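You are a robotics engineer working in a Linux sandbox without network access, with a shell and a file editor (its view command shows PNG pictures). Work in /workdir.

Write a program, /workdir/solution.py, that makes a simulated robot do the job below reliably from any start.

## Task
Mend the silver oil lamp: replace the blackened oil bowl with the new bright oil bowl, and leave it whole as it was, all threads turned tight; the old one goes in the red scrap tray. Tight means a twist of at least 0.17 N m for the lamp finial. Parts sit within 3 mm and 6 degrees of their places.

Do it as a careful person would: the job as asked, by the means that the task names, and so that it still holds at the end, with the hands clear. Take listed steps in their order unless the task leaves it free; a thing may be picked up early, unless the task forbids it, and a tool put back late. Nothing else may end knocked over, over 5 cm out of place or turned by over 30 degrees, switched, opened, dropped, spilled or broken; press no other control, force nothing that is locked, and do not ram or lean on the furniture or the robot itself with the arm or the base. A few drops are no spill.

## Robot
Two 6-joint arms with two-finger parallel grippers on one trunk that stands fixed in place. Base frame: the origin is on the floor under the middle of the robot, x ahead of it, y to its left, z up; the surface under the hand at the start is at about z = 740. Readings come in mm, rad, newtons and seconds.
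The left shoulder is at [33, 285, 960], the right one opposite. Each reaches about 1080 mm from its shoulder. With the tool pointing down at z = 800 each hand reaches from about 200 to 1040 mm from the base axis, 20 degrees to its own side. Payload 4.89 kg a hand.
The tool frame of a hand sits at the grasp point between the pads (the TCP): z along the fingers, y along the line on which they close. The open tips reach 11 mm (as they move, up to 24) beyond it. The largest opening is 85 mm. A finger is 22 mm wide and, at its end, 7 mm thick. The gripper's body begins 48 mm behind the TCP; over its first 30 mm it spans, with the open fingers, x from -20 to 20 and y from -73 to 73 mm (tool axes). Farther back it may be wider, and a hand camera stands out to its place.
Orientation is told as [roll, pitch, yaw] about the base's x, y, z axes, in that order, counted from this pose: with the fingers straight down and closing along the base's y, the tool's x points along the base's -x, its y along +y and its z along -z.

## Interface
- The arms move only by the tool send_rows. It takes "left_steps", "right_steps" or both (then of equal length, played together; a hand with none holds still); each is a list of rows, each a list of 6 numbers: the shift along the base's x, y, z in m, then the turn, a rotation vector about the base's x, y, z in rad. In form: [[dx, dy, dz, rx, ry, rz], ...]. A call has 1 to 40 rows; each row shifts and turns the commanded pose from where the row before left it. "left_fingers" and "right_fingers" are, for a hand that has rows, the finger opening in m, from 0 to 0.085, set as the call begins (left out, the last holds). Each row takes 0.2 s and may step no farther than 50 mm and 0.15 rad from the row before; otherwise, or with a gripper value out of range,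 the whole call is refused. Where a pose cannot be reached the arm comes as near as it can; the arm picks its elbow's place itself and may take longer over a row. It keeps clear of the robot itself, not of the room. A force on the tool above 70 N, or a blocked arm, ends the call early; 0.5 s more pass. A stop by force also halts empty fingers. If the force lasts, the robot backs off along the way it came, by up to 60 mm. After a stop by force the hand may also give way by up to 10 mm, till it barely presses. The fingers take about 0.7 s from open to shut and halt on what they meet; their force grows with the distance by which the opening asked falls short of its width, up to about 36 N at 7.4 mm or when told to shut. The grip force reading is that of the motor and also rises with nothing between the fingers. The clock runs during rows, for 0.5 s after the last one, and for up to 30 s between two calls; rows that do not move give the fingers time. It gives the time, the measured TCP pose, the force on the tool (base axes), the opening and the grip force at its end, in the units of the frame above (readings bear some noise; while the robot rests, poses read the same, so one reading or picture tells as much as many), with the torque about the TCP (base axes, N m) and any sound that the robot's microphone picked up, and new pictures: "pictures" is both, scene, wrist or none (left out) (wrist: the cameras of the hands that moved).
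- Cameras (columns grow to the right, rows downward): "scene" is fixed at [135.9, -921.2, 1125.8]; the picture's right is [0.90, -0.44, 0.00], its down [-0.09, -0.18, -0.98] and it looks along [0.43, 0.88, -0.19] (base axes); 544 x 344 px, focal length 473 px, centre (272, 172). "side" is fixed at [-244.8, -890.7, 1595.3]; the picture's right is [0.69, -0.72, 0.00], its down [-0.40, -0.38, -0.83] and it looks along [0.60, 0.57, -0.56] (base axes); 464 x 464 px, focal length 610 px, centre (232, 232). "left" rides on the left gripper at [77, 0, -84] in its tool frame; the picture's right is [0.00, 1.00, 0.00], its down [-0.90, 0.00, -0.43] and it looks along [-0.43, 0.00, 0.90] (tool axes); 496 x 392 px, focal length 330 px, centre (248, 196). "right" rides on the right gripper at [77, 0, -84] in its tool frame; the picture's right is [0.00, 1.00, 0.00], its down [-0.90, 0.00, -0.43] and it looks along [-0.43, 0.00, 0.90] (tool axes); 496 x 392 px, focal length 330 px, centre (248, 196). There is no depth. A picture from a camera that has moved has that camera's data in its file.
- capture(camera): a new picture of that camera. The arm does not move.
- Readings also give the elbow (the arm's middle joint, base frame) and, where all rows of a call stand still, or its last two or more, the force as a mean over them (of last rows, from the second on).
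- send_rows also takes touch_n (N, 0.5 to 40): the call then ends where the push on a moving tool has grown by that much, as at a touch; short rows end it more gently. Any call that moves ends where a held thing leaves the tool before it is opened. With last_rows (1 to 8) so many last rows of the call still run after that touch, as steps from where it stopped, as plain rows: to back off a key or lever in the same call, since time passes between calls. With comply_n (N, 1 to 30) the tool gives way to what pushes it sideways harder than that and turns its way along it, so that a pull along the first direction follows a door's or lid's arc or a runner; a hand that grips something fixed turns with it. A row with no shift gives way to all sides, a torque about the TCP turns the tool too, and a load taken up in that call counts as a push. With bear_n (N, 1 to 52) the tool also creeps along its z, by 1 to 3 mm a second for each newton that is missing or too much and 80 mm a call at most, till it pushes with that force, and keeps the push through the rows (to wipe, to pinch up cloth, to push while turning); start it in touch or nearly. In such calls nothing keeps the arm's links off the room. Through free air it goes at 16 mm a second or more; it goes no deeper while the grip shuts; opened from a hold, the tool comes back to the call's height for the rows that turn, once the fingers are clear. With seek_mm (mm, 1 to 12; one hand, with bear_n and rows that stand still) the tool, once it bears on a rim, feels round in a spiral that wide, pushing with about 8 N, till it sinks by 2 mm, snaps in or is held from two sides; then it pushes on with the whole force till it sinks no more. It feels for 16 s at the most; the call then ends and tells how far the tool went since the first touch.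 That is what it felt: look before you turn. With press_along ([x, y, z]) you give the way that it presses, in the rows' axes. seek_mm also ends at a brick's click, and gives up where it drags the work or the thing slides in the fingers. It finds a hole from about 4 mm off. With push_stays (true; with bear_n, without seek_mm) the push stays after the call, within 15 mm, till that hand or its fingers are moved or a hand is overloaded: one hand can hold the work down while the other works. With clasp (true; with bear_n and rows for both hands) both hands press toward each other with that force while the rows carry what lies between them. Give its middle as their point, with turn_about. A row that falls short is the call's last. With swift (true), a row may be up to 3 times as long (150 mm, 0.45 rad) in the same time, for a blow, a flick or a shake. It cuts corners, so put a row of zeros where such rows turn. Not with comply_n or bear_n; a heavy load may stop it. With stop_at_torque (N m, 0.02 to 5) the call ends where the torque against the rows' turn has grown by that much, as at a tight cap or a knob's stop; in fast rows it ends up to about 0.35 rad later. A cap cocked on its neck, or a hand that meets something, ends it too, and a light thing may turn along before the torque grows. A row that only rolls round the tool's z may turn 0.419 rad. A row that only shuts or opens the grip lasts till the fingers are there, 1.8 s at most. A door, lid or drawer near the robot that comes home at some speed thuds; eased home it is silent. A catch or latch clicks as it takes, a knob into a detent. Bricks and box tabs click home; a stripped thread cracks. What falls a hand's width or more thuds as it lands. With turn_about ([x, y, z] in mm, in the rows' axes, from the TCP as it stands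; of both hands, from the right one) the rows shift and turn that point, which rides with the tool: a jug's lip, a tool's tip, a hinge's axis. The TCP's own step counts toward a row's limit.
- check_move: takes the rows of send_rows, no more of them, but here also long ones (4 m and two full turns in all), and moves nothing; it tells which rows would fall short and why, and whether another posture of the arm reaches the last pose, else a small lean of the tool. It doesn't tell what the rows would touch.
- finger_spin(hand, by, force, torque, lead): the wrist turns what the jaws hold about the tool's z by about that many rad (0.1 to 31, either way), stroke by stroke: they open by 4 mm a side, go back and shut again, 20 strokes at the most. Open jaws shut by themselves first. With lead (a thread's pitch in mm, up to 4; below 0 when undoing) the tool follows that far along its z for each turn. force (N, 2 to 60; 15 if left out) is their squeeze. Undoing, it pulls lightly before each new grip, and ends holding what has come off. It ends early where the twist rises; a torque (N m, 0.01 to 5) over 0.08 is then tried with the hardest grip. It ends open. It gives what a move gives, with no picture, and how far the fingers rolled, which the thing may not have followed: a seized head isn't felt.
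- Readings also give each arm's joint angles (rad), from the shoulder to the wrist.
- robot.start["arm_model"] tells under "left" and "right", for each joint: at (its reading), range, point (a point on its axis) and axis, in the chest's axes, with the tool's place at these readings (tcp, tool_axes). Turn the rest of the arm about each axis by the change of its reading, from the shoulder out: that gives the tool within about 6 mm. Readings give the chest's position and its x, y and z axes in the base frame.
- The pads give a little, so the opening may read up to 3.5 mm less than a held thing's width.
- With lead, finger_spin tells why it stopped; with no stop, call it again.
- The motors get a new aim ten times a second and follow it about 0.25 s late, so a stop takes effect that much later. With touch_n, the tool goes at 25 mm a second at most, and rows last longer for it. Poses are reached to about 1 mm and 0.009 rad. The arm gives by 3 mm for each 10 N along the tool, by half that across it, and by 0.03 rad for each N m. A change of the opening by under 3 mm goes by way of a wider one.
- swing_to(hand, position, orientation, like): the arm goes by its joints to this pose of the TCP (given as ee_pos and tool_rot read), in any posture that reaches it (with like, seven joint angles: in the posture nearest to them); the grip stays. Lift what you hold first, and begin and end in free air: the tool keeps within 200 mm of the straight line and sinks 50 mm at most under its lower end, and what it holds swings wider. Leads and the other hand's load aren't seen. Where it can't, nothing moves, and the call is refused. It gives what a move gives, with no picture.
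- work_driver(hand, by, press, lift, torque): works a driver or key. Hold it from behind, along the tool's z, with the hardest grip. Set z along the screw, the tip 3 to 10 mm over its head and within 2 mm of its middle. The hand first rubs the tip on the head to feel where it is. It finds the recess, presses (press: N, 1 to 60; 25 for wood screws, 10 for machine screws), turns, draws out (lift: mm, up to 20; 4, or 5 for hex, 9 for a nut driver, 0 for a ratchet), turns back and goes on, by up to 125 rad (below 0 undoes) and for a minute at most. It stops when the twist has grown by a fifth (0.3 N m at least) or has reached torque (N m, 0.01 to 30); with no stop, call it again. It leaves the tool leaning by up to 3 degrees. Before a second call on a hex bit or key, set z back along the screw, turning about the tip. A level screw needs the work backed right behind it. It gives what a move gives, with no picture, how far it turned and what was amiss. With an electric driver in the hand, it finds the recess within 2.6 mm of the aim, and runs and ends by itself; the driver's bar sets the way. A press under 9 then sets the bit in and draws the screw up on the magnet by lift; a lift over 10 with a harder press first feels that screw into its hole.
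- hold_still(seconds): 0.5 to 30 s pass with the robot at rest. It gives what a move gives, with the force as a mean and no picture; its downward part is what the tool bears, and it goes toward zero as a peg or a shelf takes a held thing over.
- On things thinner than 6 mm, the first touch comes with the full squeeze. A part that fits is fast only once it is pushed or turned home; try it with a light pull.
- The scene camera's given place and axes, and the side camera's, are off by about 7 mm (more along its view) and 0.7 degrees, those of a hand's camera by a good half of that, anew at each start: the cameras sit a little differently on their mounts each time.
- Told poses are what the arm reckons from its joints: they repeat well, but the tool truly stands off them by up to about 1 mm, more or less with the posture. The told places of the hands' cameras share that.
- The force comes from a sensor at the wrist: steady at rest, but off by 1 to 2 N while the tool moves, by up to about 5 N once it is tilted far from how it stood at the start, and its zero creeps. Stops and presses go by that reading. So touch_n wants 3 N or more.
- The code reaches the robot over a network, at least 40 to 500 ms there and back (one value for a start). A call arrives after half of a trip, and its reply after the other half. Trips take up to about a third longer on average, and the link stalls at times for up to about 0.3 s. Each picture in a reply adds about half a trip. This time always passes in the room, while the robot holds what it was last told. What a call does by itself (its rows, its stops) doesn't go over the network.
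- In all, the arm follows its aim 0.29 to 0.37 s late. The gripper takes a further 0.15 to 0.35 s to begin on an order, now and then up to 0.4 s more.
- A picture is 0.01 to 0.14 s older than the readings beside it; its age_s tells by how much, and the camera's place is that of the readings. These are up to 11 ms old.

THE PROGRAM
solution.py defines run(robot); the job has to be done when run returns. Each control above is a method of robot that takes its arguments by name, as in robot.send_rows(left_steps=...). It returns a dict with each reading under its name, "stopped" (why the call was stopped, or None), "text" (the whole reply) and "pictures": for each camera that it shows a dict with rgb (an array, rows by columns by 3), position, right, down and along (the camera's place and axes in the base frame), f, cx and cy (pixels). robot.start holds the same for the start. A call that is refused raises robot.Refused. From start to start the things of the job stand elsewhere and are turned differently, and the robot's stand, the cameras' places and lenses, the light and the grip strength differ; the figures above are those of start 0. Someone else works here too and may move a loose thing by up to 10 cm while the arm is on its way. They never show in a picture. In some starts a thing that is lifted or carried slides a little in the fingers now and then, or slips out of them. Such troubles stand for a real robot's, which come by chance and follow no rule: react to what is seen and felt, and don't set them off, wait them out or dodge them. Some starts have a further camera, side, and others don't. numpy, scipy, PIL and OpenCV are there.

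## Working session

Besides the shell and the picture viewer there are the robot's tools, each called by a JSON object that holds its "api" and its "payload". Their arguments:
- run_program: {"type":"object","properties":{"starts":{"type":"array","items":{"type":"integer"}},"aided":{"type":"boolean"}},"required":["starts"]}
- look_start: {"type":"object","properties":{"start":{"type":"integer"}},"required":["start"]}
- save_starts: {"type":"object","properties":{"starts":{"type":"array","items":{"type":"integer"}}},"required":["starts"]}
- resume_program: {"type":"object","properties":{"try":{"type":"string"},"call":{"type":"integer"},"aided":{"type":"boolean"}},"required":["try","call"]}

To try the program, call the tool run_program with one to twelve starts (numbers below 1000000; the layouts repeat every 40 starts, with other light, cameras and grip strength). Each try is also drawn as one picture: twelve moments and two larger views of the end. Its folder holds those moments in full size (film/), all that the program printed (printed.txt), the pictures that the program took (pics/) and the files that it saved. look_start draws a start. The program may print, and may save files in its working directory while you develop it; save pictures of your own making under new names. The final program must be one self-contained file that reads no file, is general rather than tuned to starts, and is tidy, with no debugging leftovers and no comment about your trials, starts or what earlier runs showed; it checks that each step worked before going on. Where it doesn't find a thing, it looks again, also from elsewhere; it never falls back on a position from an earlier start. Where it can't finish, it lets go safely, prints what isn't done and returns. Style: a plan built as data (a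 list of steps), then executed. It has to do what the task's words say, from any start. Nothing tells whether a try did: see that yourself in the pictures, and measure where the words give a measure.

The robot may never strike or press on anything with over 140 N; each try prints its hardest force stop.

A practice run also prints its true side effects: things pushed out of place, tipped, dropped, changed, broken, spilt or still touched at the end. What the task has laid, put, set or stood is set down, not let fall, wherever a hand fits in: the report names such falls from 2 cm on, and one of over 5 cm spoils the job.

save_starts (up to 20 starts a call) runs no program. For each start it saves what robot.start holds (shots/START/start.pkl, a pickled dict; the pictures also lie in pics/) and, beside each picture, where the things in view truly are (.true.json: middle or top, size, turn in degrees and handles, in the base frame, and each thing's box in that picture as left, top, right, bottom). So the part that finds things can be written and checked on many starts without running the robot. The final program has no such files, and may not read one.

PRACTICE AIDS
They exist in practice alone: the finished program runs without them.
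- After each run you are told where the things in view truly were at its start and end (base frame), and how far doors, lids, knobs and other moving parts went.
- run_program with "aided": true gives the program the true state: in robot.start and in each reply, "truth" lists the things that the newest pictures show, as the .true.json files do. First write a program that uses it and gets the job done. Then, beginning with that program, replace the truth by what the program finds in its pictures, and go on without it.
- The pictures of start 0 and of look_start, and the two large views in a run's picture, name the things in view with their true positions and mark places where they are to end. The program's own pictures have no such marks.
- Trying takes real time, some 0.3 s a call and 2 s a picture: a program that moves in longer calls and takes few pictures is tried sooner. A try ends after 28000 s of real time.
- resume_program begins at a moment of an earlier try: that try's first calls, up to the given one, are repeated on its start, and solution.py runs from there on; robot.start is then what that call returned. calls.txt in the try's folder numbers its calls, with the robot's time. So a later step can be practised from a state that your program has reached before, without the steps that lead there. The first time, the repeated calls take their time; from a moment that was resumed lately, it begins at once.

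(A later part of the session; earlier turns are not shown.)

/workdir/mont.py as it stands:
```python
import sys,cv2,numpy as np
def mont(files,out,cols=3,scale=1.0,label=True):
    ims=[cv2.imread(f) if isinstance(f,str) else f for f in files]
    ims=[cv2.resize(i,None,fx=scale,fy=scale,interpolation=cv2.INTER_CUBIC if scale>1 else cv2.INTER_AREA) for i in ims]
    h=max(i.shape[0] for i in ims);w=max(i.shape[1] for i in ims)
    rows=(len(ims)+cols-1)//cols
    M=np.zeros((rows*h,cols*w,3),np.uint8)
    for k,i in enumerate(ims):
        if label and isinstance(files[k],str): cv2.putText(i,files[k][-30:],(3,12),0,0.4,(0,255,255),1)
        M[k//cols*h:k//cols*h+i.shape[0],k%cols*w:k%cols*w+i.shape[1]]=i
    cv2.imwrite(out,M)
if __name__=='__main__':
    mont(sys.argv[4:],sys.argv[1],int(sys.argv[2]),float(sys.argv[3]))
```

View /workdir/v/a.png

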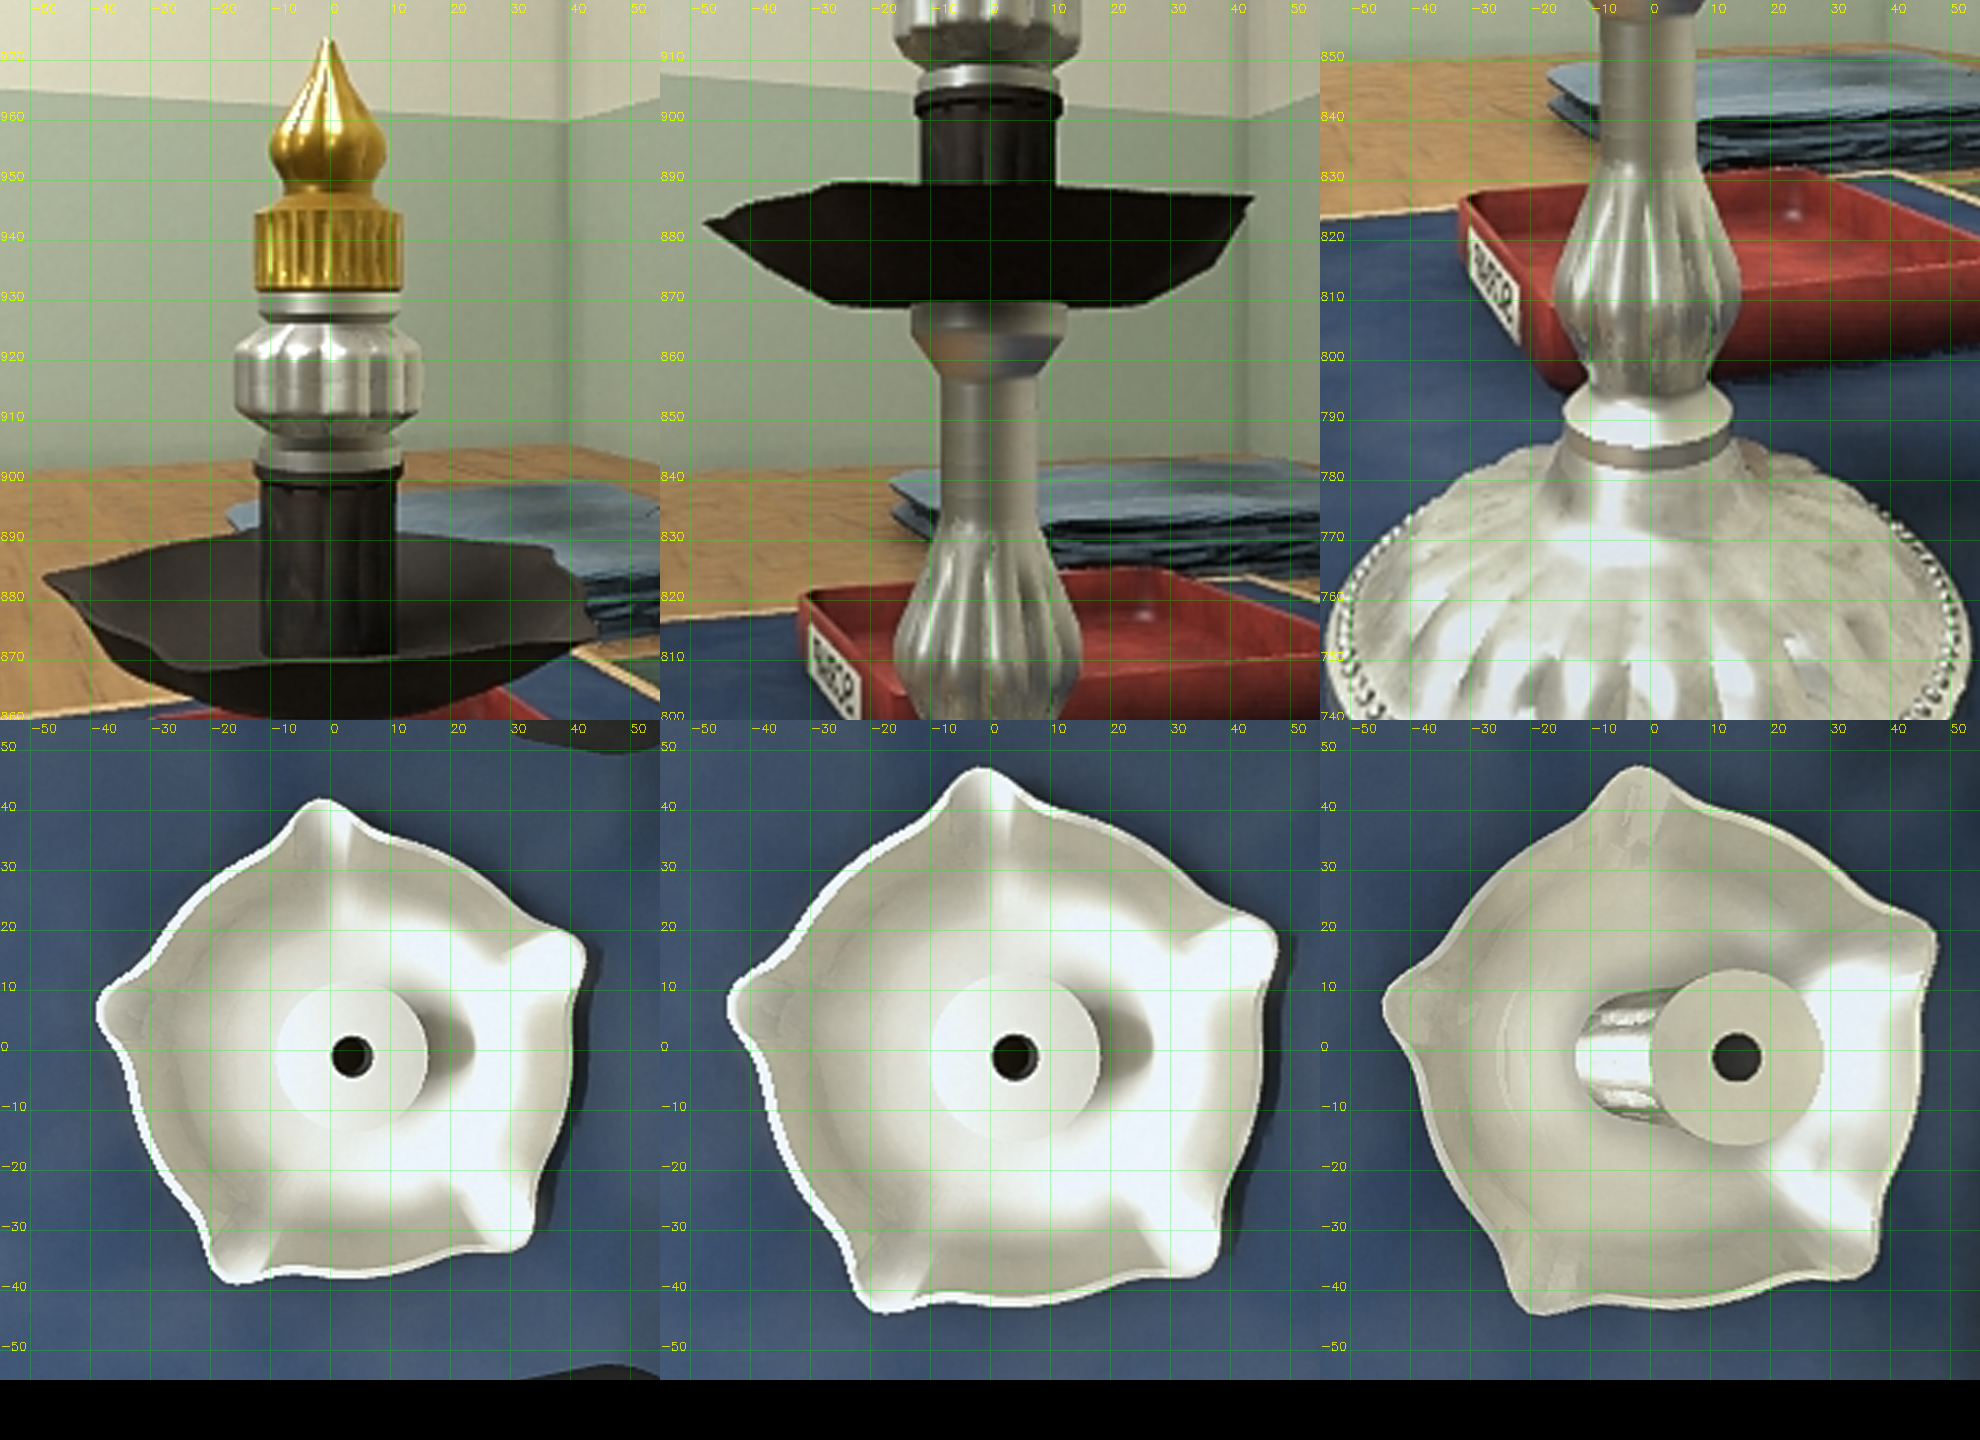

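```bash
cd /workdir; cat > exlib.py <<'E'
import numpy as np, pickle
from scipy.spatial.transform import Rotation as Ro
R0=np.diag([-1.,1,-1])
def RR(az,lean=0):
    return Ro.from_euler('z',az,degrees=True).as_matrix()@Ro.from_euler('y',-lean,degrees=True).as_matrix()@R0
class B:
    def __init__(s,robot):
        s.r=robot; s.last=robot.start; s.shots=[]; s.T={}; s.tr(robot.start)
    def tr(s,o):
        for t in o.get('truth',[]): s.T[t['name']]=t
    def pose(s,h):
        return np.array(s.last[h+'_ee_pos']),Ro.from_euler('xyz',s.last[h+'_tool_rot']).as_matrix()@R0
    def show(s,h,tag=''):
        o=s.last; s.tr(o)
        std=('time_s','left_','right_','chest')
        extra=[l for l in o['text'].split('\n') if not l.startswith(std) or 'mean' in l and l.startswith(h)]
        print(tag,h[0],o['time_s'],o[h+'_ee_pos'],o[h+'_tool_rot'],'F',o[h+'_wrist_force'],'T',o[h+'_ft_torque'],'w',o[h+'_gripper_width'],o[h+'_grip_force'],o['stopped'],extra)
    def rows(s,h,p,R,v=35):
        p0,Ra=s.pose(h)
        if R is None: R=Ra
        d=np.array(p)-p0; w=Ro.from_matrix(R@Ra.T).as_rotvec()
        n=int(max(1,np.ceil(np.linalg.norm(d)/v),np.ceil(np.linalg.norm(w)/0.12)))
        return [list(d/n/1000)+list(w/n)]*n
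    def go(s,h,p,R=None,v=35,f=None,**kw):
        if f is not None: kw[h+'_fingers']=f/1000
        s.last=s.r.send_rows(**{h+'_steps':s.rows(h,p,R,v)+[[0]*6]*2},**kw); s.show(h,'go')
    def rel(s,h,d,n=4,w=(0,0,0),**kw):
        s.last=s.r.send_rows(**{h+'_steps':[list(np.array(d)/n/1000)+list(np.array(w)/n)]*n+[[0]*6]*2},**kw); s.show(h,'rel')
    def grip(s,h,f,n=6):
        s.last=s.r.send_rows(**{h+'_steps':[[0]*6]*n,h+'_fingers':f/1000}); s.show(h,'grip')
    def spin(s,h,**kw):
        s.last=s.r.finger_spin(hand=h,**kw); s.show(h,'spin')
    def snap(s,c):
        o=s.r.capture(camera=c); s.shots.append((c,o,s.last)); s.tr(o)
        print('   truth',[(t['name'].split()[-1][:4]+t['name'][:2],t['centre'],t['yaw'],t['tilt']) for t in o.get('truth',[]) if ('lamp' in t['name'] or 'bowl' in t['name']) and 'leaf' not in t['name']])
        return o
    def save(s): pickle.dump(s.shots,open('shots.pkl','wb'))
E
cat exlib.py > solution.py; cat >> solution.py <<'E'
def run(robot):
    b=B(robot);h='left'
    L=np.array(b.T['lamp foot']['centre'][:2]);N=np.array(b.T['bright oil bowl']['centre'][:2])
    b.go(h,[*L,1020],RR(-40),f=50);b.snap(h)
    b.go(h,[*L,953],RR(-40),v=15);b.snap(h)
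    b.grip(h,22);b.snap(h);b.snap('scene')
    b.spin(h,by=-1.0,lead=-1.0,force=30);b.snap(h)
    b.spin(h,by=-6.0,lead=-1.0);b.snap(h)
    b.spin(h,by=-31.0,lead=-1.0);b.snap(h);b.snap('scene')
    b.save()
E
```

```text
(no output)
```

{"api": "run_program", "payload": {"starts": [1], "aided": true}}

```text
start 1: the program ran to its end; ended at 117 s after 14 calls; force stops 0; side effects: none; picture: runs/004_start1/film.png
truly, at the start (base frame, mm): lamp foot middle [428.0, -153.0, 846.0], turned -66.0 degrees; lamp stem middle [428.0, -153.0, 825.0], turned -66.0 degrees; bright oil bowl middle [517.0, -2.0, 769.0], turned -29.0 degrees; fluted lamp collar middle [428.0, -153.0, 914.0], turned -66.0 degrees; lamp finial middle [428.0, -153.0, 949.0], turned -66.0 degrees; blackened oil bowl middle [428.0, -153.0, 883.0], turned -66.0 degrees; scrap tray top [505.0, -310.0, 756.0], turned -90.0 degrees; red scrap tray middle [505.0, -310.0, 764.0], turned -90.0 degrees; blue work board middle [515.0, -150.0, 746.0], turned -90.0 degrees
truly, at the end (base frame, mm): lamp foot middle [428.0, -153.0, 846.0], turned -66.0 degrees; lamp stem middle [428.0, -153.0, 825.0], turned -66.0 degrees; bright oil bowl middle [517.0, -2.0, 769.0], turned -29.0 degrees; fluted lamp collar middle [428.0, -153.0, 914.0], turned -66.0 degrees; lamp finial middle [428.0, -153.0, 952.0], turned 80.0 degrees; blackened oil bowl middle [428.0, -153.0, 883.0], turned -66.0 degrees; scrap tray top [505.0, -310.0, 756.0], turned -90.0 degrees; blue work board middle [515.0, -150.0, 746.0], turned -90.0 degrees; red scrap tray middle [505.0, -310.0, 764.0], turned -90.0 degrees; lamp leaflet middle [850.0, -99.0, 873.0], turned -96.0 degrees
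, -152.8, 952.5] [-0.002, -0.003, -0.695] F [-2.1, -1.1, -0.1] T [-0.01, 0.03, -0.01] w 24.6 15.6 None ['left_mean force: [-1.64, -0.71, 0.22]', "left joints allow a turn about the tool's z of: [3.142, -2.967]"]
   truth [('footla', [428.0, -153.0, 846.0], -66.0, 0), ('stemla', [428.0, -153.0, 825.0], -66.0, 0), ('bowlbr', [517.0, -2.0, 769.0], -29.0, 0), ('collfl', [428.0, -153.0, 914.0], -66.0, 0), ('finila', [428.0, -153.0, 949.0], -66.0, 0), ('bowlbl', [428.0, -153.0, 883.0], -66.0, 0)]
   truth [('footla', [428.0, -153.0, 846.0], -66.0, 0), ('stemla', [428.0, -153.0, 825.0], -66.0, 0), ('bowlbr', [517.0, -2.0, 769.0], -29.0, 0), ('collfl', [428.0, -153.0, 914.0], -66.0, 0), ('finila', [428.0, -153.0, 949.0], -66.0, 0), ('bowlbl', [428.0, -153.0, 883.0], -66.0, 0)]
spin l 14.2 [427.8, -153.5, 953.0] [-0.002, -0.002, 0.304] F [0.3, 0.3, -0.1] T [-0.06, 0.04, 0.0] w 37.4 0.1 None ['left_mean force: [0.34, 0.03, 0.07]', 'fingers rolled: -0.995', 'strokes: 1']
   truth [('footla', [428.0, -153.0, 846.0], -66.0, 0), ('stemla', [428.0, -153.0, 825.0], -66.0, 0), ('bowlbr', [517.0, -2.0, 769.0], -29.0, 0), ('collfl', [428.0, -153.0, 914.0], -66.0, 0), ('finila', [428.0, -153.0, 949.0], -9.0, 0), ('bowlbl', [428.0, -153.0, 883.0], -66.0, 0)]
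spin l 49.8 [428.4, -153.1, 954.2] [-0.014, 0.0, 0.021] F [0.3, -0.1, 0.0] T [0.02, 0.03, 0.01] w 37.4 0.0 None ['left_mean force: [0.19, 0.08, 0.02]', 'fingers rolled: -6.004', 'strokes: 4']
   truth [('footla', [428.0, -153.0, 846.0], -66.0, 0), ('stemla', [428.0, -153.0, 825.0], -66.0, 0), ('bowlbr', [517.0, -2.0, 769.0], -29.0, 0), ('collfl', [428.0, -153.0, 914.0], -66.0, 0), ('finila', [428.0, -153.0, 950.0], -25.0, 0), ('bowlbl', [428.0, -153.0, 883.0], -66.0, 0)]
spin l 116.5 [428.3, -152.9, 957.7] [-0.003, 0.014, 1.754] F [-0.1, 0.4, -0.2] T [-0.05, -0.01, -0.01] w 36.7 0.1 None ['left_mean force: [0.03, 0.18, 0.03]', 'fingers rolled: -14.312', 'strokes: 6']
   truth [('footla', [428.0, -153.0, 846.0], -66.0, 0), ('stemla', [428.0, -153.0, 825.0], -66.0, 0), ('bowlbr', [517.0, -2.0, 769.0], -29.0, 0), ('collfl', [428.0, -153.0, 914.0], -66.0, 0), ('finila', [428.0, -153.0, 952.0], 80.0, 0), ('bowlbl', [428.0, -153.0, 883.0], -66.0, 0)]
   truth [('footla', [428.0, -153.0, 846.0], -66.0, 0), ('stemla', [428.0, -153.0, 825.0], -66.0, 0), ('bowlbr', [517.0, -2.0, 769.0], -29.0, 0), ('collfl', [428.0, -153.0, 914.0], -66.0, 0), ('finila', [428.0, -153.0, 952.0], 80.0, 0), ('bowlbl', [428.0, -153.0, 883.0], -66.0, 0)]
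```

```bash
cd /workdir; head -5 runs/004_start1/printed.txt | cut -c1-300; python3 mont.py v/a.png 4 0.8 runs/004_start1/pics/0[0-9][1-9]*.png
```

```text
go l 2.3 [427.2, -153.6, 1019.9] [0.004, 0.002, -0.702] F [0.4, -0.1, 0.4] T [0.02, 0.06, 0.0] w 50.3 0.1 None ['left_mean force: [0.47, -0.43, 0.11]', "left joints allow a turn about the tool's z of: [3.142, -2.967]"]
   truth [('footla', [428.0, -153.0, 846.0], -66.0, 0), ('stemla', [428.0, -153.0, 825.0], -66.0, 0), ('bowlbr', [517.0, -2.0, 769.0], -29.0, 0), ('collfl', [428.0, -153.0, 914.0], -66.0, 0), ('finila', [428.0, -153.0, 949.0], -66.0, 0), ('bowlbl', [428.0, -153.0, 883.0], -66.0, 0)]
go l 4.5 [428.1, -152.5, 952.4] [0.0, -0.005, -0.702] F [0.3, -0.2, 0.2] T [0.02, 0.03, 0.01] w 50.3 0.1 None ['left_mean force: [0.29, -0.14, -0.04]', "left joints allow a turn about the tool's z of: [3.142, -2.967]"]
   truth [('footla', [428.0, -153.0, 846.0], -66.0, 0), ('stemla', [428.0, -153.0, 825.0], -66.0, 0), ('bowlbr', [517.0, -2.0, 769.0], -29.0, 0), ('collfl', [428.0, -153.0, 914.0], -66.0, 0), ('finila', [428.0, -153.0, 949.0], -66.0, 0), ('bowlbl', [428.0, -153.0, 883.0], -66.0, 0)]
grip l 7.3 [427.9, -152.8, 952.5] [-0.002, -0.003, -0.695] F [-2.1, -1.1, -0.1] T [-0.01, 0.03, -0.01] w 24.6 15.6 None ['left_mean force: [-1.64, -0.71, 0.22]', "left joints allow a turn about the tool's z of: [3.142, -2.967]"]
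```

View /workdir/v/a.png

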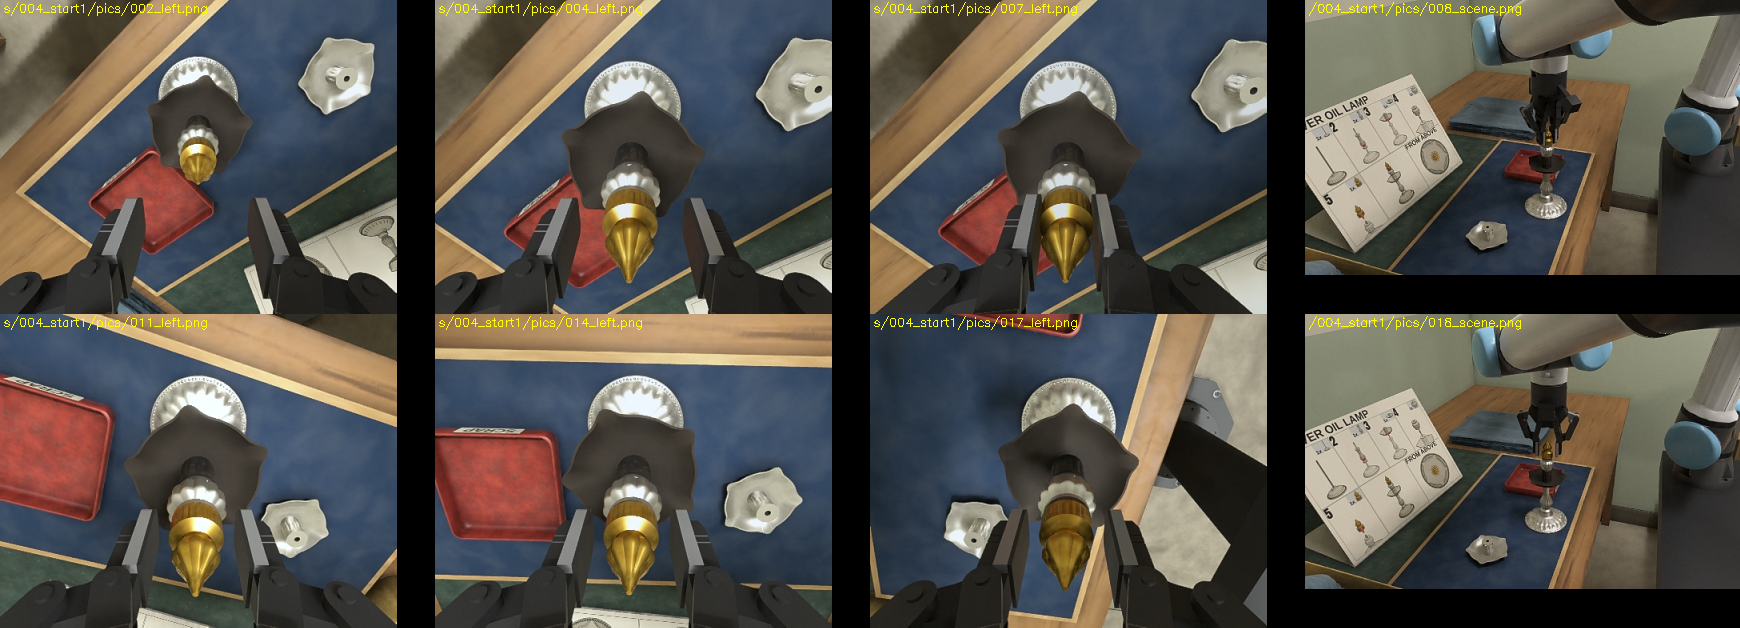

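```bash
cd /workdir; sed -i "s/if not l.startswith(std) or 'mean' in l and l.startswith(h)\]/if (not l.startswith(std) or 'mean' in l and l.startswith(h)) and 'allow' not in l]/" exlib.py; sed -i "s/print('   truth',\[(t\['name'\].split()\[-1\]\[:4\]+t\['name'\]\[:2\],t\['centre'\],t\['yaw'\],t\['tilt'\])/print('   truth',*['%s %d,%d,%d y%d t%d;'%(t['name'].split()[-1][:4]+t['name'][:2],*t['centre'],t['yaw'],t['tilt'])/" exlib.py
cat exlib.py > solution.py; cat >> solution.py <<'E'
def run(robot):
    b=B(robot);h='left'
    for i in range(6):
        b.spin(h,by=-31.0,lead=-1.0);b.snap(h)
        if b.last[h+'_gripper_width']<28: break
    print(b.last['text'])
    b.rel(h,[0,0,4],touch_n=4);b.snap(h)
    b.rel(h,[0,0,20],touch_n=4);b.snap(h)
    b.rel(h,[0,0,30]);b.snap(h)
    b.save()
E
```

```text
(no output)
```

{"api": "resume_program", "payload": {"try": "runs/004_start1", "call": 14, "aided": true}}

```text
start 1: the program ran to its end; ended at 218 s after 10 calls; force stops 0; side effects: lamp finial is still touched; picture: runs/005_start1/film.png
truly, at the start (base frame, mm): lamp foot middle [428.0, -153.0, 846.0], turned -66.0 degrees; lamp stem middle [428.0, -153.0, 825.0], turned -66.0 degrees; bright oil bowl middle [517.0, -2.0, 769.0], turned -29.0 degrees; fluted lamp collar middle [428.0, -153.0, 914.0], turned -66.0 degrees; lamp finial middle [428.0, -153.0, 949.0], turned -66.0 degrees; blackened oil bowl middle [428.0, -153.0, 883.0], turned -66.0 degrees; scrap tray top [505.0, -310.0, 756.0], turned -90.0 degrees; red scrap tray middle [505.0, -310.0, 764.0], turned -90.0 degrees; blue work board middle [515.0, -150.0, 746.0], turned -90.0 degrees
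truly, at the end (base frame, mm): lamp foot middle [428.0, -153.0, 846.0], turned -66.0 degrees; lamp stem middle [428.0, -153.0, 825.0], turned -66.0 degrees; bright oil bowl middle [517.0, -2.0, 769.0], turned -29.0 degrees; fluted lamp collar middle [428.0, -153.0, 914.0], turned -66.0 degrees; lamp finial middle [428.0, -153.0, 1014.0], turned 82.0 degrees; blackened oil bowl middle [428.0, -153.0, 883.0], turned -66.0 degrees; scrap tray top [505.0, -310.0, 756.0], turned -90.0 degrees; blue work board middle [515.0, -150.0, 746.0], turned -90.0 degrees; red scrap tray middle [505.0, -310.0, 764.0], turned -90.0 degrees
rce: [0.39, -0.09, 0.11]', 'fingers rolled: -12.566', 'strokes: 5']
   truth footla 428,-153,846 y-66 t0; stemla 428,-153,825 y-66 t0; bowlbr 517,-2,769 y-29 t0; collfl 428,-153,914 y-66 t0; finila 428,-153,954 y82 t0; bowlbl 428,-153,883 y-66 t0;
spin l 211.9 [428.4, -153.5, 966.0] [-0.007, -0.006, 1.753] F [0.2, 0.2, -0.8] T [-0.04, 0.05, -0.02] w 24.2 44.9 it has come off its thread and is still held ['fingers rolled: -6.283', 'strokes: 3', 'stopped: it has come off its thread and is still held']
   truth footla 428,-153,846 y-66 t0; stemla 428,-153,825 y-66 t0; bowlbr 517,-2,769 y-29 t0; collfl 428,-153,914 y-66 t0; finila 428,-154,960 y82 t2; bowlbl 428,-153,883 y-66 t0;
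time_s: 211.9
left_ee_pos: [428.4, -153.5, 966.0]
left_tool_rot: [-0.007, -0.006, 1.753]
left_wrist_force: [0.2, 0.2, -0.8]
left_ft_torque: [-0.04, 0.05, -0.02]
left_gripper_width: 24.2
left_grip_force: 44.9
left_joint angles: [0.805, 0.485, 0.0, 1.417, 1.902, 1.58, 2.557]
left_elbow: [192.1, 272.0, 1336.1]
right_ee_pos: [503.5, -446.8, 1126.8]
right_tool_rot: [0.0, 0.002, 0.0]
right_wrist_force: [-0.1, 0.0, 0.4]
right_ft_torque: [0.0, -0.02, -0.01]
right_gripper_width: 85.0
right_grip_force: 0.0
right_joint angles: [-0.367, -0.161, 0.0, 1.759, 1.597, 1.571, -0.367]
right_elbow: [-1.2, -389.2, 1380.0]
chest position: [0.2, -0.1, 960.1]
chest axes: [[1.0, 0.0, 0.0], [0.0, 1.0, 0.0], [0.0, 0.0, 1.0]]
fingers rolled: -6.283
strokes: 3
stopped: it has come off its thread and is still held
rel l 213.9 [428.4, -153.5, 969.9] [-0.007, -0.006, 1.753] F [0.5, 0.2, -0.8] T [-0.03, 0.06, -0.02] w 24.2 44.6 None ['left_mean force: [0.45, 0.14, -0.81]']
   truth footla 428,-153,846 y-66 t0; stemla 428,-153,825 y-66 t0; bowlbr 517,-2,769 y-29 t0; collfl 428,-153,914 y-66 t0; finila 428,-153,964 y82 t1; bowlbl 428,-153,883 y-66 t0;
rel l 215.9 [428.7, -153.3, 990.1] [-0.007, -0.006, 1.753] F [0.6, 0.1, -0.9] T [-0.02, 0.09, -0.01] w 24.2 45.2 None ['left_mean force: [0.29, 0.01, -0.63]']
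   truth footla 428,-153,846 y-66 t0; stemla 428,-153,825 y-66 t0; bowlbr 517,-2,769 y-29 t0; collfl 428,-153,914 y-66 t0; finila 428,-153,984 y82 t1; bowlbl 428,-153,883 y-66 t0;
rel l 217.9 [428.4, -153.3, 1020.1] [-0.007, -0.006, 1.753] F [-0.2, 0.1, -0.8] T [0.0, -0.02, -0.02] w 24.2 45.3 None ['left_mean force: [0.01, 0.15, -0.81]']
   truth footla 428,-153,846 y-66 t0; stemla 428,-153,825 y-66 t0; bowlbr 517,-2,769 y-29 t0; collfl 428,-153,914 y-66 t0; finila 428,-153,1014 y82 t1; bowlbl 428,-153,883 y-66 t0;
```

```bash
cd /workdir; d=$(ls -d runs/* | tail -1); cat $d/printed.txt | cut -c1-300;  python3 mont.py v/a.png 4 1 $d/pics/*left.png
```

```text
spin l 179.9 [428.0, -152.6, 960.0] [-0.014, 0.002, 1.752] F [0.6, -0.1, 0.0] T [0.0, 0.08, -0.01] w 35.9 0.2 None ['left_mean force: [0.39, -0.09, 0.11]', 'fingers rolled: -12.566', 'strokes: 5']
   truth footla 428,-153,846 y-66 t0; stemla 428,-153,825 y-66 t0; bowlbr 517,-2,769 y-29 t0; collfl 428,-153,914 y-66 t0; finila 428,-153,954 y82 t0; bowlbl 428,-153,883 y-66 t0;
spin l 211.9 [428.4, -153.5, 966.0] [-0.007, -0.006, 1.753] F [0.2, 0.2, -0.8] T [-0.04, 0.05, -0.02] w 24.2 44.9 it has come off its thread and is still held ['fingers rolled: -6.283', 'strokes: 3', 'stopped: it has come off its thread and is still held']
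   truth footla 428,-153,846 y-66 t0; stemla 428,-153,825 y-66 t0; bowlbr 517,-2,769 y-29 t0; collfl 428,-153,914 y-66 t0; finila 428,-154,960 y82 t2; bowlbl 428,-153,883 y-66 t0;
time_s: 211.9
left_ee_pos: [428.4, -153.5, 966.0]
left_tool_rot: [-0.007, -0.006, 1.753]
left_wrist_force: [0.2, 0.2, -0.8]
left_ft_torque: [-0.04, 0.05, -0.02]
left_gripper_width: 24.2
left_grip_force: 44.9
left_joint angles: [0.805, 0.485, 0.0, 1.417, 1.902, 1.58, 2.557]
left_elbow: [192.1, 272.0, 1336.1]
right_ee_pos: [503.5, -446.8, 1126.8]
right_tool_rot: [0.0, 0.002, 0.0]
right_wrist_force: [-0.1, 0.0, 0.4]
right_ft_torque: [0.0, -0.02, -0.01]
right_gripper_width: 85.0
right_grip_force: 0.0
right_joint angles: [-0.367, -0.161, 0.0, 1.759, 1.597, 1.571, -0.367]
right_elbow: [-1.2, -389.2, 1380.0]
chest position: [0.2, -0.1, 960.1]
chest axes: [[1.0, 0.0, 0.0], [0.0, 1.0, 0.0], [0.0, 0.0, 1.0]]
fingers rolled: -6.283
strokes: 3
stopped: it has come off its thread and is still held
rel l 213.9 [428.4, -153.5, 969.9] [-0.007, -0.006, 1.753] F [0.5, 0.2, -0.8] T [-0.03, 0.06, -0.02] w 24.2 44.6 None ['left_mean force: [0.45, 0.14, -0.81]']
   truth footla 428,-153,846 y-66 t0; stemla 428,-153,825 y-66 t0; bowlbr 517,-2,769 y-29 t0; collfl 428,-153,914 y-66 t0; finila 428,-153,964 y82 t1; bowlbl 428,-153,883 y-66 t0;
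rel l 215.9 [428.7, -153.3, 990.1] [-0.007, -0.006, 1.753] F [0.6, 0.1, -0.9] T [-0.02, 0.09, -0.01] w 24.2 45.2 None ['left_mean force: [0.29, 0.01, -0.63]']
   truth footla 428,-153,846 y-66 t0; stemla 428,-153,825 y-66 t0; bowlbr 517,-2,769 y-29 t0; collfl 428,-153,914 y-66 t0; finila 428,-153,984 y82 t1; bowlbl 428,-153,883 y-66 t0;
rel l 217.9 [428.4, -153.3, 1020.1] [-0.007, -0.006, 1.753] F [-0.2, 0.1, -0.8] T [0.0, -0.02, -0.02] w 24.2 45.3 None ['left_mean force: [0.01, 0.15, -0.81]']
   truth footla 428,-153,846 y-66 t0; stemla 428,-153,825 y-66 t0; bowlbr 517,-2,769 y-29 t0; collfl 428,-153,914 y-66 t0; finila 428,-153,1014 y82 t1; bowlbl 428,-153,883 y-66 t0;
```

View /workdir/v/a.png

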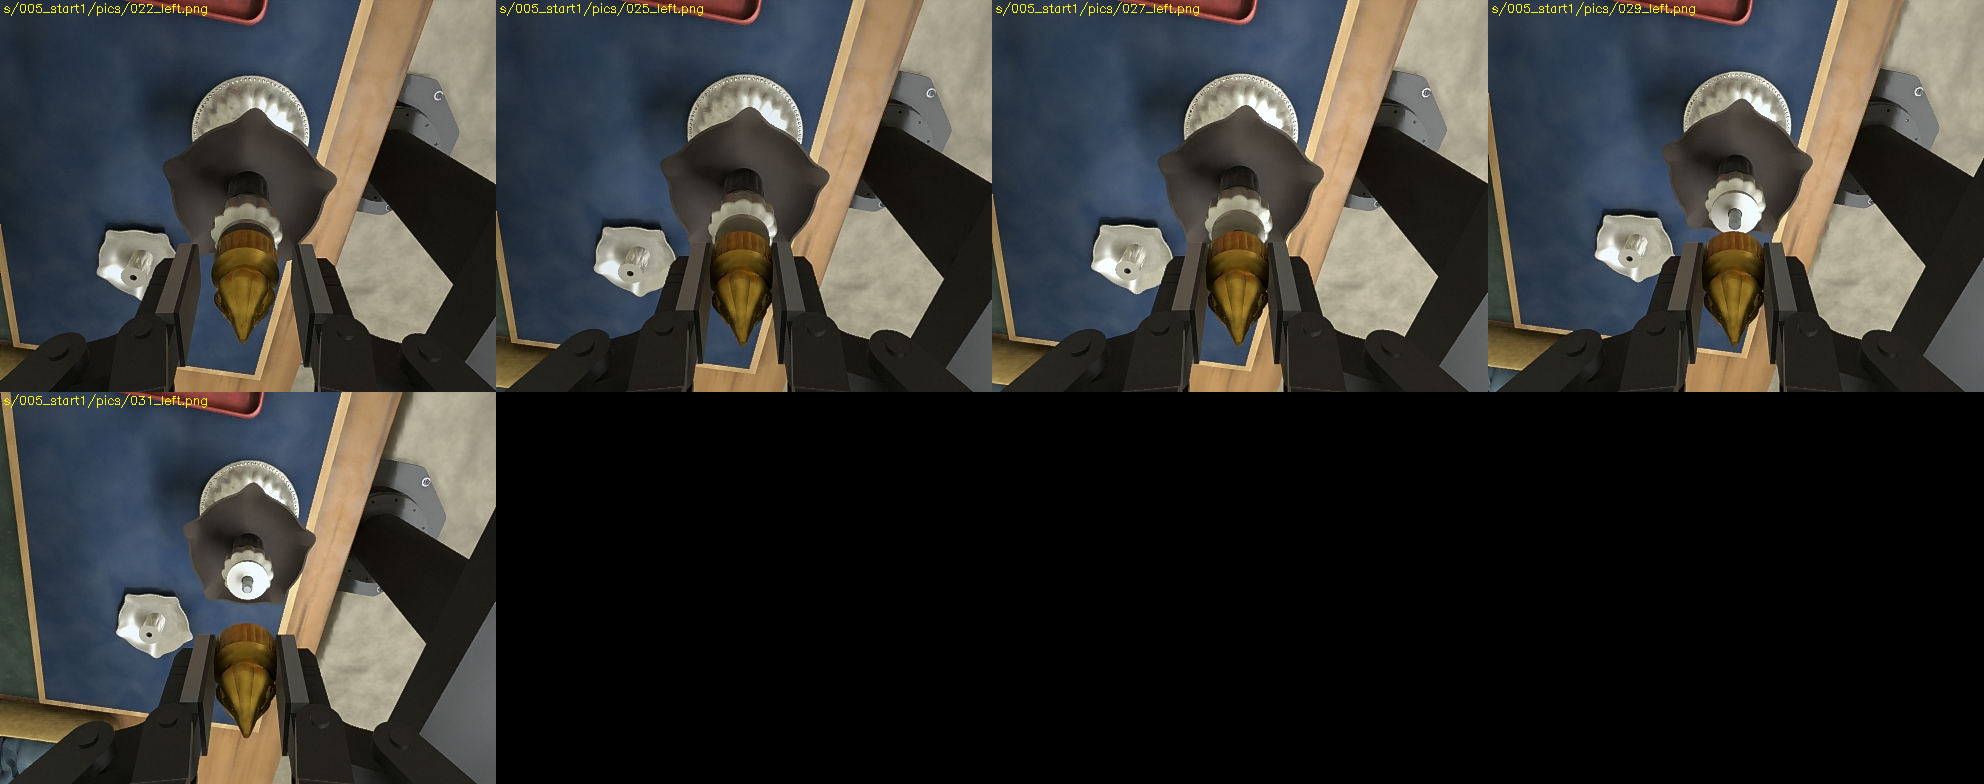

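```bash
cd /workdir; cat >> exlib.py <<'E'
    def fine(s,h,p,R,n=3):
        for i in range(n):
            p0,Ra=s.pose(h)
            if np.linalg.norm(p0-p)<0.25 and Ro.from_matrix(R@Ra.T).magnitude()<0.003: break
            s.last=s.r.send_rows(**{h+'_steps':s.rows(h,p,R)}); s.show(h,'fine')
    def roll(s,h,a,f=None,pre=0,**kw):
        n=int(np.ceil(abs(a)/0.41))
        if f is not None: kw[h+'_fingers']=f/1000
        z=-s.pose(h)[1][:,2]
        s.last=s.r.send_rows(**{h+'_steps':[[0]*6]*pre+[[0,0,kw.pop('lead',0)*a/n/2/np.pi/1000,*(z*a/n)]]*n},**kw); s.show(h,'roll'); print('   j7',s.last[h+'_joint angles'][6])
E
cat exlib.py > solution.py; cat >> solution.py <<'E'
def run(robot):
    b=B(robot);h='right'
    L=np.array(b.T['lamp foot']['centre'][:2]);N=np.array(b.T['bright oil bowl']['centre'][:2])
    b.go('left',[400,420,1150],RR(0))
    b.go(h,[*L,1020],RR(40),f=45);b.fine(h,[*L,1020],RR(40));b.snap(h)
    j=b.last[h+'_joint angles'][6];print(j)
    y0=40+np.degrees(j)
    b.roll(h,np.radians(y0+90-40));b.fine(h,[*L,1020],RR(y0+90));b.snap(h)
    b.roll(h,-np.pi);b.fine(h,[*L,1020],RR(y0-90));b.snap(h)
    b.roll(h,-np.radians(70));
    b.go(h,[*L,953],RR(y0-160),v=15);b.fine(h,[*L,953],RR(y0-160));b.snap(h)
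    z=953
    for i in range(8):
        b.grip(h,15,3)
        try:
            b.roll(h,np.radians(320),lead=1)
        except robot.Refused as e:
            print('refused',e)
            b.roll(h,np.radians(320))
        z+=320/360
        if i in (0,3,7): b.snap(h)
        if i>=5:
            b.rel(h,[0,0,1.5],n=1)
            if i==7: break
            b.rel(h,[0,0,-1.5],n=1)
        b.roll(h,-np.radians(320),f=36,pre=3)
        b.fine(h,[*L,z],RR(y0-160))
    b.rel(h,[0,0,20],touch_n=4);b.snap(h)
    b.save()
E
```

```text
(no output)
```

{"api": "run_program", "payload": {"starts": [1,3], "aided": true}}

```text
start 1: the program ran to its end; ended at 129 s after 76 calls; force stops 0; side effects: lamp finial is still touched; picture: runs/006_start1/film.png
truly, at the start (base frame, mm): lamp foot middle [428.0, -153.0, 846.0], turned -66.0 degrees; lamp stem middle [428.0, -153.0, 825.0], turned -66.0 degrees; bright oil bowl middle [517.0, -2.0, 769.0], turned -29.0 degrees; fluted lamp collar middle [428.0, -153.0, 914.0], turned -66.0 degrees; lamp finial middle [428.0, -153.0, 949.0], turned -66.0 degrees; blackened oil bowl middle [428.0, -153.0, 883.0], turned -66.0 degrees; scrap tray top [505.0, -310.0, 756.0], turned -90.0 degrees; red scrap tray middle [505.0, -310.0, 764.0], turned -90.0 degrees; blue work board middle [515.0, -150.0, 746.0], turned -90.0 degrees
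truly, at the end (base frame, mm): lamp foot middle [429.0, -153.0, 846.0], turned -66.0 degrees; lamp stem middle [429.0, -153.0, 825.0], turned -66.0 degrees; bright oil bowl middle [517.0, -2.0, 769.0], turned -29.0 degrees; fluted lamp collar middle [429.0, -153.0, 914.0], turned -66.0 degrees; lamp finial middle [429.0, -153.0, 978.0], turned -26.0 degrees; blackened oil bowl middle [429.0, -153.0, 883.0], turned -66.0 degrees; scrap tray top [505.0, -310.0, 756.0], turned -90.0 degrees; blue work board middle [515.0, -150.0, 746.0], turned -90.0 degrees; red scrap tray middle [505.0, -310.0, 764.0], turned -90.0 degrees; lamp leaflet middle [850.0, -99.0, 873.0], turned -96.0 degrees
, -2.461] F [0.1, 0.2, 0.4] T [-0.02, 0.01, -0.01] w 35.9 0.1 None []
   j7 2.789
fine r 103.2 [427.8, -153.4, 958.7] [0.004, 0.004, -2.459] F [-0.2, 0.1, 0.4] T [-0.02, -0.03, -0.01] w 35.9 0.1 None []
fine r 104.1 [427.7, -152.4, 958.1] [-0.007, -0.002, -2.459] F [0.1, 0.3, 0.3] T [-0.04, 0.01, -0.01] w 35.9 0.2 None []
fine r 105.0 [428.1, -153.5, 958.1] [0.0, -0.003, -2.47] F [-0.4, 0.2, -0.1] T [-0.02, -0.06, -0.01] w 35.9 0.0 None []
grip r 106.8 [427.9, -153.2, 958.1] [0.0, -0.003, -2.47] F [-1.0, 1.4, 0.4] T [0.01, 0.01, -0.02] w 24.6 36.9 None ['right_mean force: [-0.78, 1.06, 0.36]']
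roll r 110.3 [428.2, -152.9, 959.9] [0.0, 0.0, 3.124] F [-0.3, 0.1, -0.6] T [-0.03, -0.05, -0.02] w 24.6 37.1 None []
   j7 -2.796
rel r 111.6 [428.1, -153.1, 961.6] [0.0, 0.0, 3.124] F [0.0, 0.2, -0.5] T [-0.02, 0.0, -0.02] w 24.6 37.3 None ['right_mean force: [-0.08, 0.2, -0.48]']
rel r 112.9 [428.3, -153.0, 960.1] [0.0, 0.0, 3.124] F [0.1, -0.1, -0.5] T [-0.01, 0.03, -0.02] w 24.6 36.6 None ['right_mean force: [0.0, -0.04, -0.18]']
roll r 117.5 [428.8, -153.0, 960.0] [0.004, -0.004, -2.468] F [-0.1, 0.3, 0.0] T [-0.05, -0.02, -0.02] w 36.3 0.2 None []
   j7 2.798
fine r 118.4 [427.3, -153.6, 958.9] [-0.002, 0.007, -2.459] F [-0.1, 0.5, 0.4] T [-0.08, -0.02, -0.01] w 36.3 0.2 None []
fine r 119.3 [428.4, -152.1, 959.5] [0.005, -0.005, -2.459] F [0.0, 0.2, 0.3] T [-0.02, 0.0, -0.03] w 36.3 0.0 None []
fine r 120.2 [427.8, -153.4, 959.2] [-0.003, -0.002, -2.459] F [0.3, -0.1, 0.2] T [0.01, 0.04, -0.02] w 36.3 0.0 None []
grip r 122.0 [428.0, -153.3, 959.2] [-0.003, 0.0, -2.461] F [0.2, 0.5, 0.4] T [-0.06, 0.0, -0.02] w 24.6 36.4 None ['right_mean force: [0.0, 0.21, 0.2]']
roll r 125.5 [427.9, -153.2, 960.4] [0.0, -0.001, 3.123] F [0.0, 0.1, 0.2] T [-0.02, -0.01, -0.02] w 24.6 36.3 None []
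   j7 -2.794
   truth footla 429,-153,846 y-66 t0; stemla 429,-153,825 y-66 t0; bowlbr 517,-2,769 y-29 t0; collfl 429,-153,914 y-66 t0; finila 429,-153,956 y-26 t0; bowlbl 429,-153,883 y-66 t0;
rel r 126.9 [428.0, -152.8, 962.2] [0.0, -0.001, 3.121] F [0.4, 0.4, -0.1] T [-0.06, 0.05, -0.02] w 24.6 36.4 None ['right_mean force: [0.18, 0.34, -0.07]']
rel r 128.8 [427.8, -153.1, 981.8] [0.0, -0.001, 3.121] F [-0.1, 0.2, -0.2] T [-0.03, -0.02, -0.02] w 24.6 37.0 None ['right_mean force: [0.01, 0.14, -0.59]']
   truth footla 429,-153,846 y-66 t0; stemla 429,-153,825 y-66 t0; bowlbr 517,-2,769 y-29 t0; collfl 429,-153,914 y-66 t0; finila 429,-153,978 y-26 t0; bowlbl 429,-153,883 y-66 t0;

start 3: the program ran to its end; ended at 147 s after 76 calls; force stops 0; side effects: lamp finial is still touched; picture: runs/006_start3/film.png
truly, at the start (base frame, mm): lamp foot middle [340.0, 29.0, 846.0], turned -141.0 degrees; lamp stem middle [340.0, 29.0, 825.0], turned -141.0 degrees; bright oil bowl middle [501.0, 107.0, 769.0], turned 78.0 degrees; fluted lamp collar middle [340.0, 29.0, 914.0], turned -141.0 degrees; lamp finial middle [340.0, 29.0, 949.0], turned -141.0 degrees; blackened oil bowl middle [340.0, 29.0, 883.0], turned -141.0 degrees; scrap tray top [405.0, -210.0, 756.0], turned -90.0 degrees; lamp leaflet middle [751.0, -58.0, 873.0], turned -89.0 degrees; red scrap tray middle [405.0, -210.0, 764.0], turned -90.0 degrees
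truly, at the end (base frame, mm): lamp foot middle [340.0, 29.0, 846.0], turned -140.0 degrees; lamp stem middle [340.0, 29.0, 825.0], turned -140.0 degrees; bright oil bowl middle [501.0, 107.0, 769.0], turned 78.0 degrees; fluted lamp collar middle [340.0, 29.0, 914.0], turned -140.0 degrees; lamp finial middle [340.0, 29.0, 977.0], turned -103.0 degrees; blackened oil bowl middle [340.0, 29.0, 883.0], turned -140.0 degrees; scrap tray top [405.0, -210.0, 756.0], turned -90.0 degrees; blue work board middle [415.0, -50.0, 746.0], turned -90.0 degrees; red scrap tray middle [405.0, -210.0, 764.0], turned -90.0 degrees; blue work t-shirt middle [599.0, 390.0, 790.0], its own corners (two of the hem, then the upper outer ends) [[556.0, 291.0, 746.0], [575.0, 324.0, 745.0], [639.0, 294.0, 774.0], [624.0, 294.0, 748.0]], the middle of its top edge [620.0, 449.0, 822.0], 13% lying open; lamp leaflet middle [751.0, -58.0, 873.0], turned -89.0 degrees
.0, 29.1, 959.4] [0.005, -0.005, -2.028] F [0.2, -0.1, -1.0] T [0.02, 0.03, 0.02] w 36.3 0.1 None []
   j7 2.789
fine r 116.3 [339.9, 29.4, 958.4] [-0.004, -0.002, -2.026] F [-0.1, -0.6, -0.4] T [0.1, -0.01, 0.0] w 36.3 0.1 None []
fine r 117.5 [340.0, 29.3, 958.4] [-0.004, -0.002, -2.026] F [-0.3, -0.3, -0.7] T [0.05, -0.05, 0.0] w 36.3 0.0 None []
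fine r 118.6 [339.9, 29.3, 958.4] [0.003, 0.005, -2.017] F [0.2, 0.0, -0.9] T [-0.01, 0.03, 0.01] w 36.3 0.1 None []
grip r 120.6 [339.8, 29.3, 958.5] [0.003, 0.005, -2.017] F [0.0, 0.0, -0.6] T [0.01, 0.03, 0.04] w 24.4 35.0 None ['right_mean force: [-0.06, -0.13, -0.71]']
roll r 124.4 [339.7, 28.8, 958.9] [-0.002, 0.004, -2.714] F [0.4, -0.3, 0.1] T [0.05, 0.06, 0.01] w 24.4 34.5 None []
   j7 -2.812
rel r 125.9 [339.9, 28.9, 961.0] [-0.002, 0.002, -2.716] F [0.1, -0.2, -1.3] T [0.02, 0.02, 0.01] w 24.4 34.3 None ['right_mean force: [0.25, -0.21, -1.03]']
rel r 127.5 [339.8, 29.0, 959.7] [-0.002, 0.002, -2.716] F [0.4, -0.2, -0.6] T [0.03, 0.08, 0.02] w 24.4 34.9 None ['right_mean force: [0.12, -0.3, -0.87]']
roll r 132.2 [339.7, 29.0, 959.9] [0.005, 0.007, -2.021] F [0.0, -0.4, -0.2] T [0.06, 0.02, 0.01] w 36.1 0.0 None []
   j7 2.779
fine r 133.4 [339.9, 29.1, 958.8] [0.0, 0.0, -2.019] F [0.8, -0.1, -0.2] T [0.02, 0.14, 0.0] w 36.1 0.0 None []
fine r 134.5 [339.9, 29.1, 958.9] [0.0, 0.0, -2.026] F [0.4, 0.2, -0.4] T [-0.02, 0.07, -0.01] w 36.1 0.0 None []
fine r 135.6 [340.0, 28.2, 959.6] [0.0, 0.0, -2.028] F [0.1, -0.5, -1.2] T [0.07, 0.02, -0.02] w 36.1 0.1 None []
grip r 138.2 [339.9, 28.4, 959.6] [0.0, 0.0, -2.026] F [0.2, -0.4, -0.6] T [0.05, 0.03, -0.01] w 24.4 38.7 None ['right_mean force: [0.02, -0.3, -0.71]']
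roll r 142.0 [340.0, 28.7, 960.9] [-0.002, -0.007, -2.726] F [0.0, -0.6, -0.3] T [0.08, 0.03, 0.0] w 24.4 38.9 None []
   j7 -2.801
   truth footla 340,29,846 y-140 t0; stemla 340,29,825 y-140 t0; bowlbr 501,107,769 y78 t0; collfl 340,29,914 y-140 t0; finila 340,29,956 y-103 t0; bowlbl 340,29,883 y-140 t0;
rel r 144.0 [339.9, 28.8, 962.6] [-0.001, -0.007, -2.728] F [-0.1, -0.1, -1.2] T [0.01, 0.01, -0.02] w 24.4 39.4 None ['right_mean force: [-0.38, -0.23, -0.81]']
rel r 146.1 [339.9, 28.5, 982.2] [-0.001, -0.007, -2.728] F [0.1, 0.0, -1.4] T [0.0, 0.04, -0.01] w 24.4 39.1 None ['right_mean force: [0.14, -0.14, -1.12]']
   truth footla 340,29,846 y-140 t0; stemla 340,29,825 y-140 t0; bowlbr 501,107,769 y78 t0; collfl 340,29,914 y-140 t0; finila 340,29,977 y-103 t0; bowlbl 340,29,883 y-140 t0;
```

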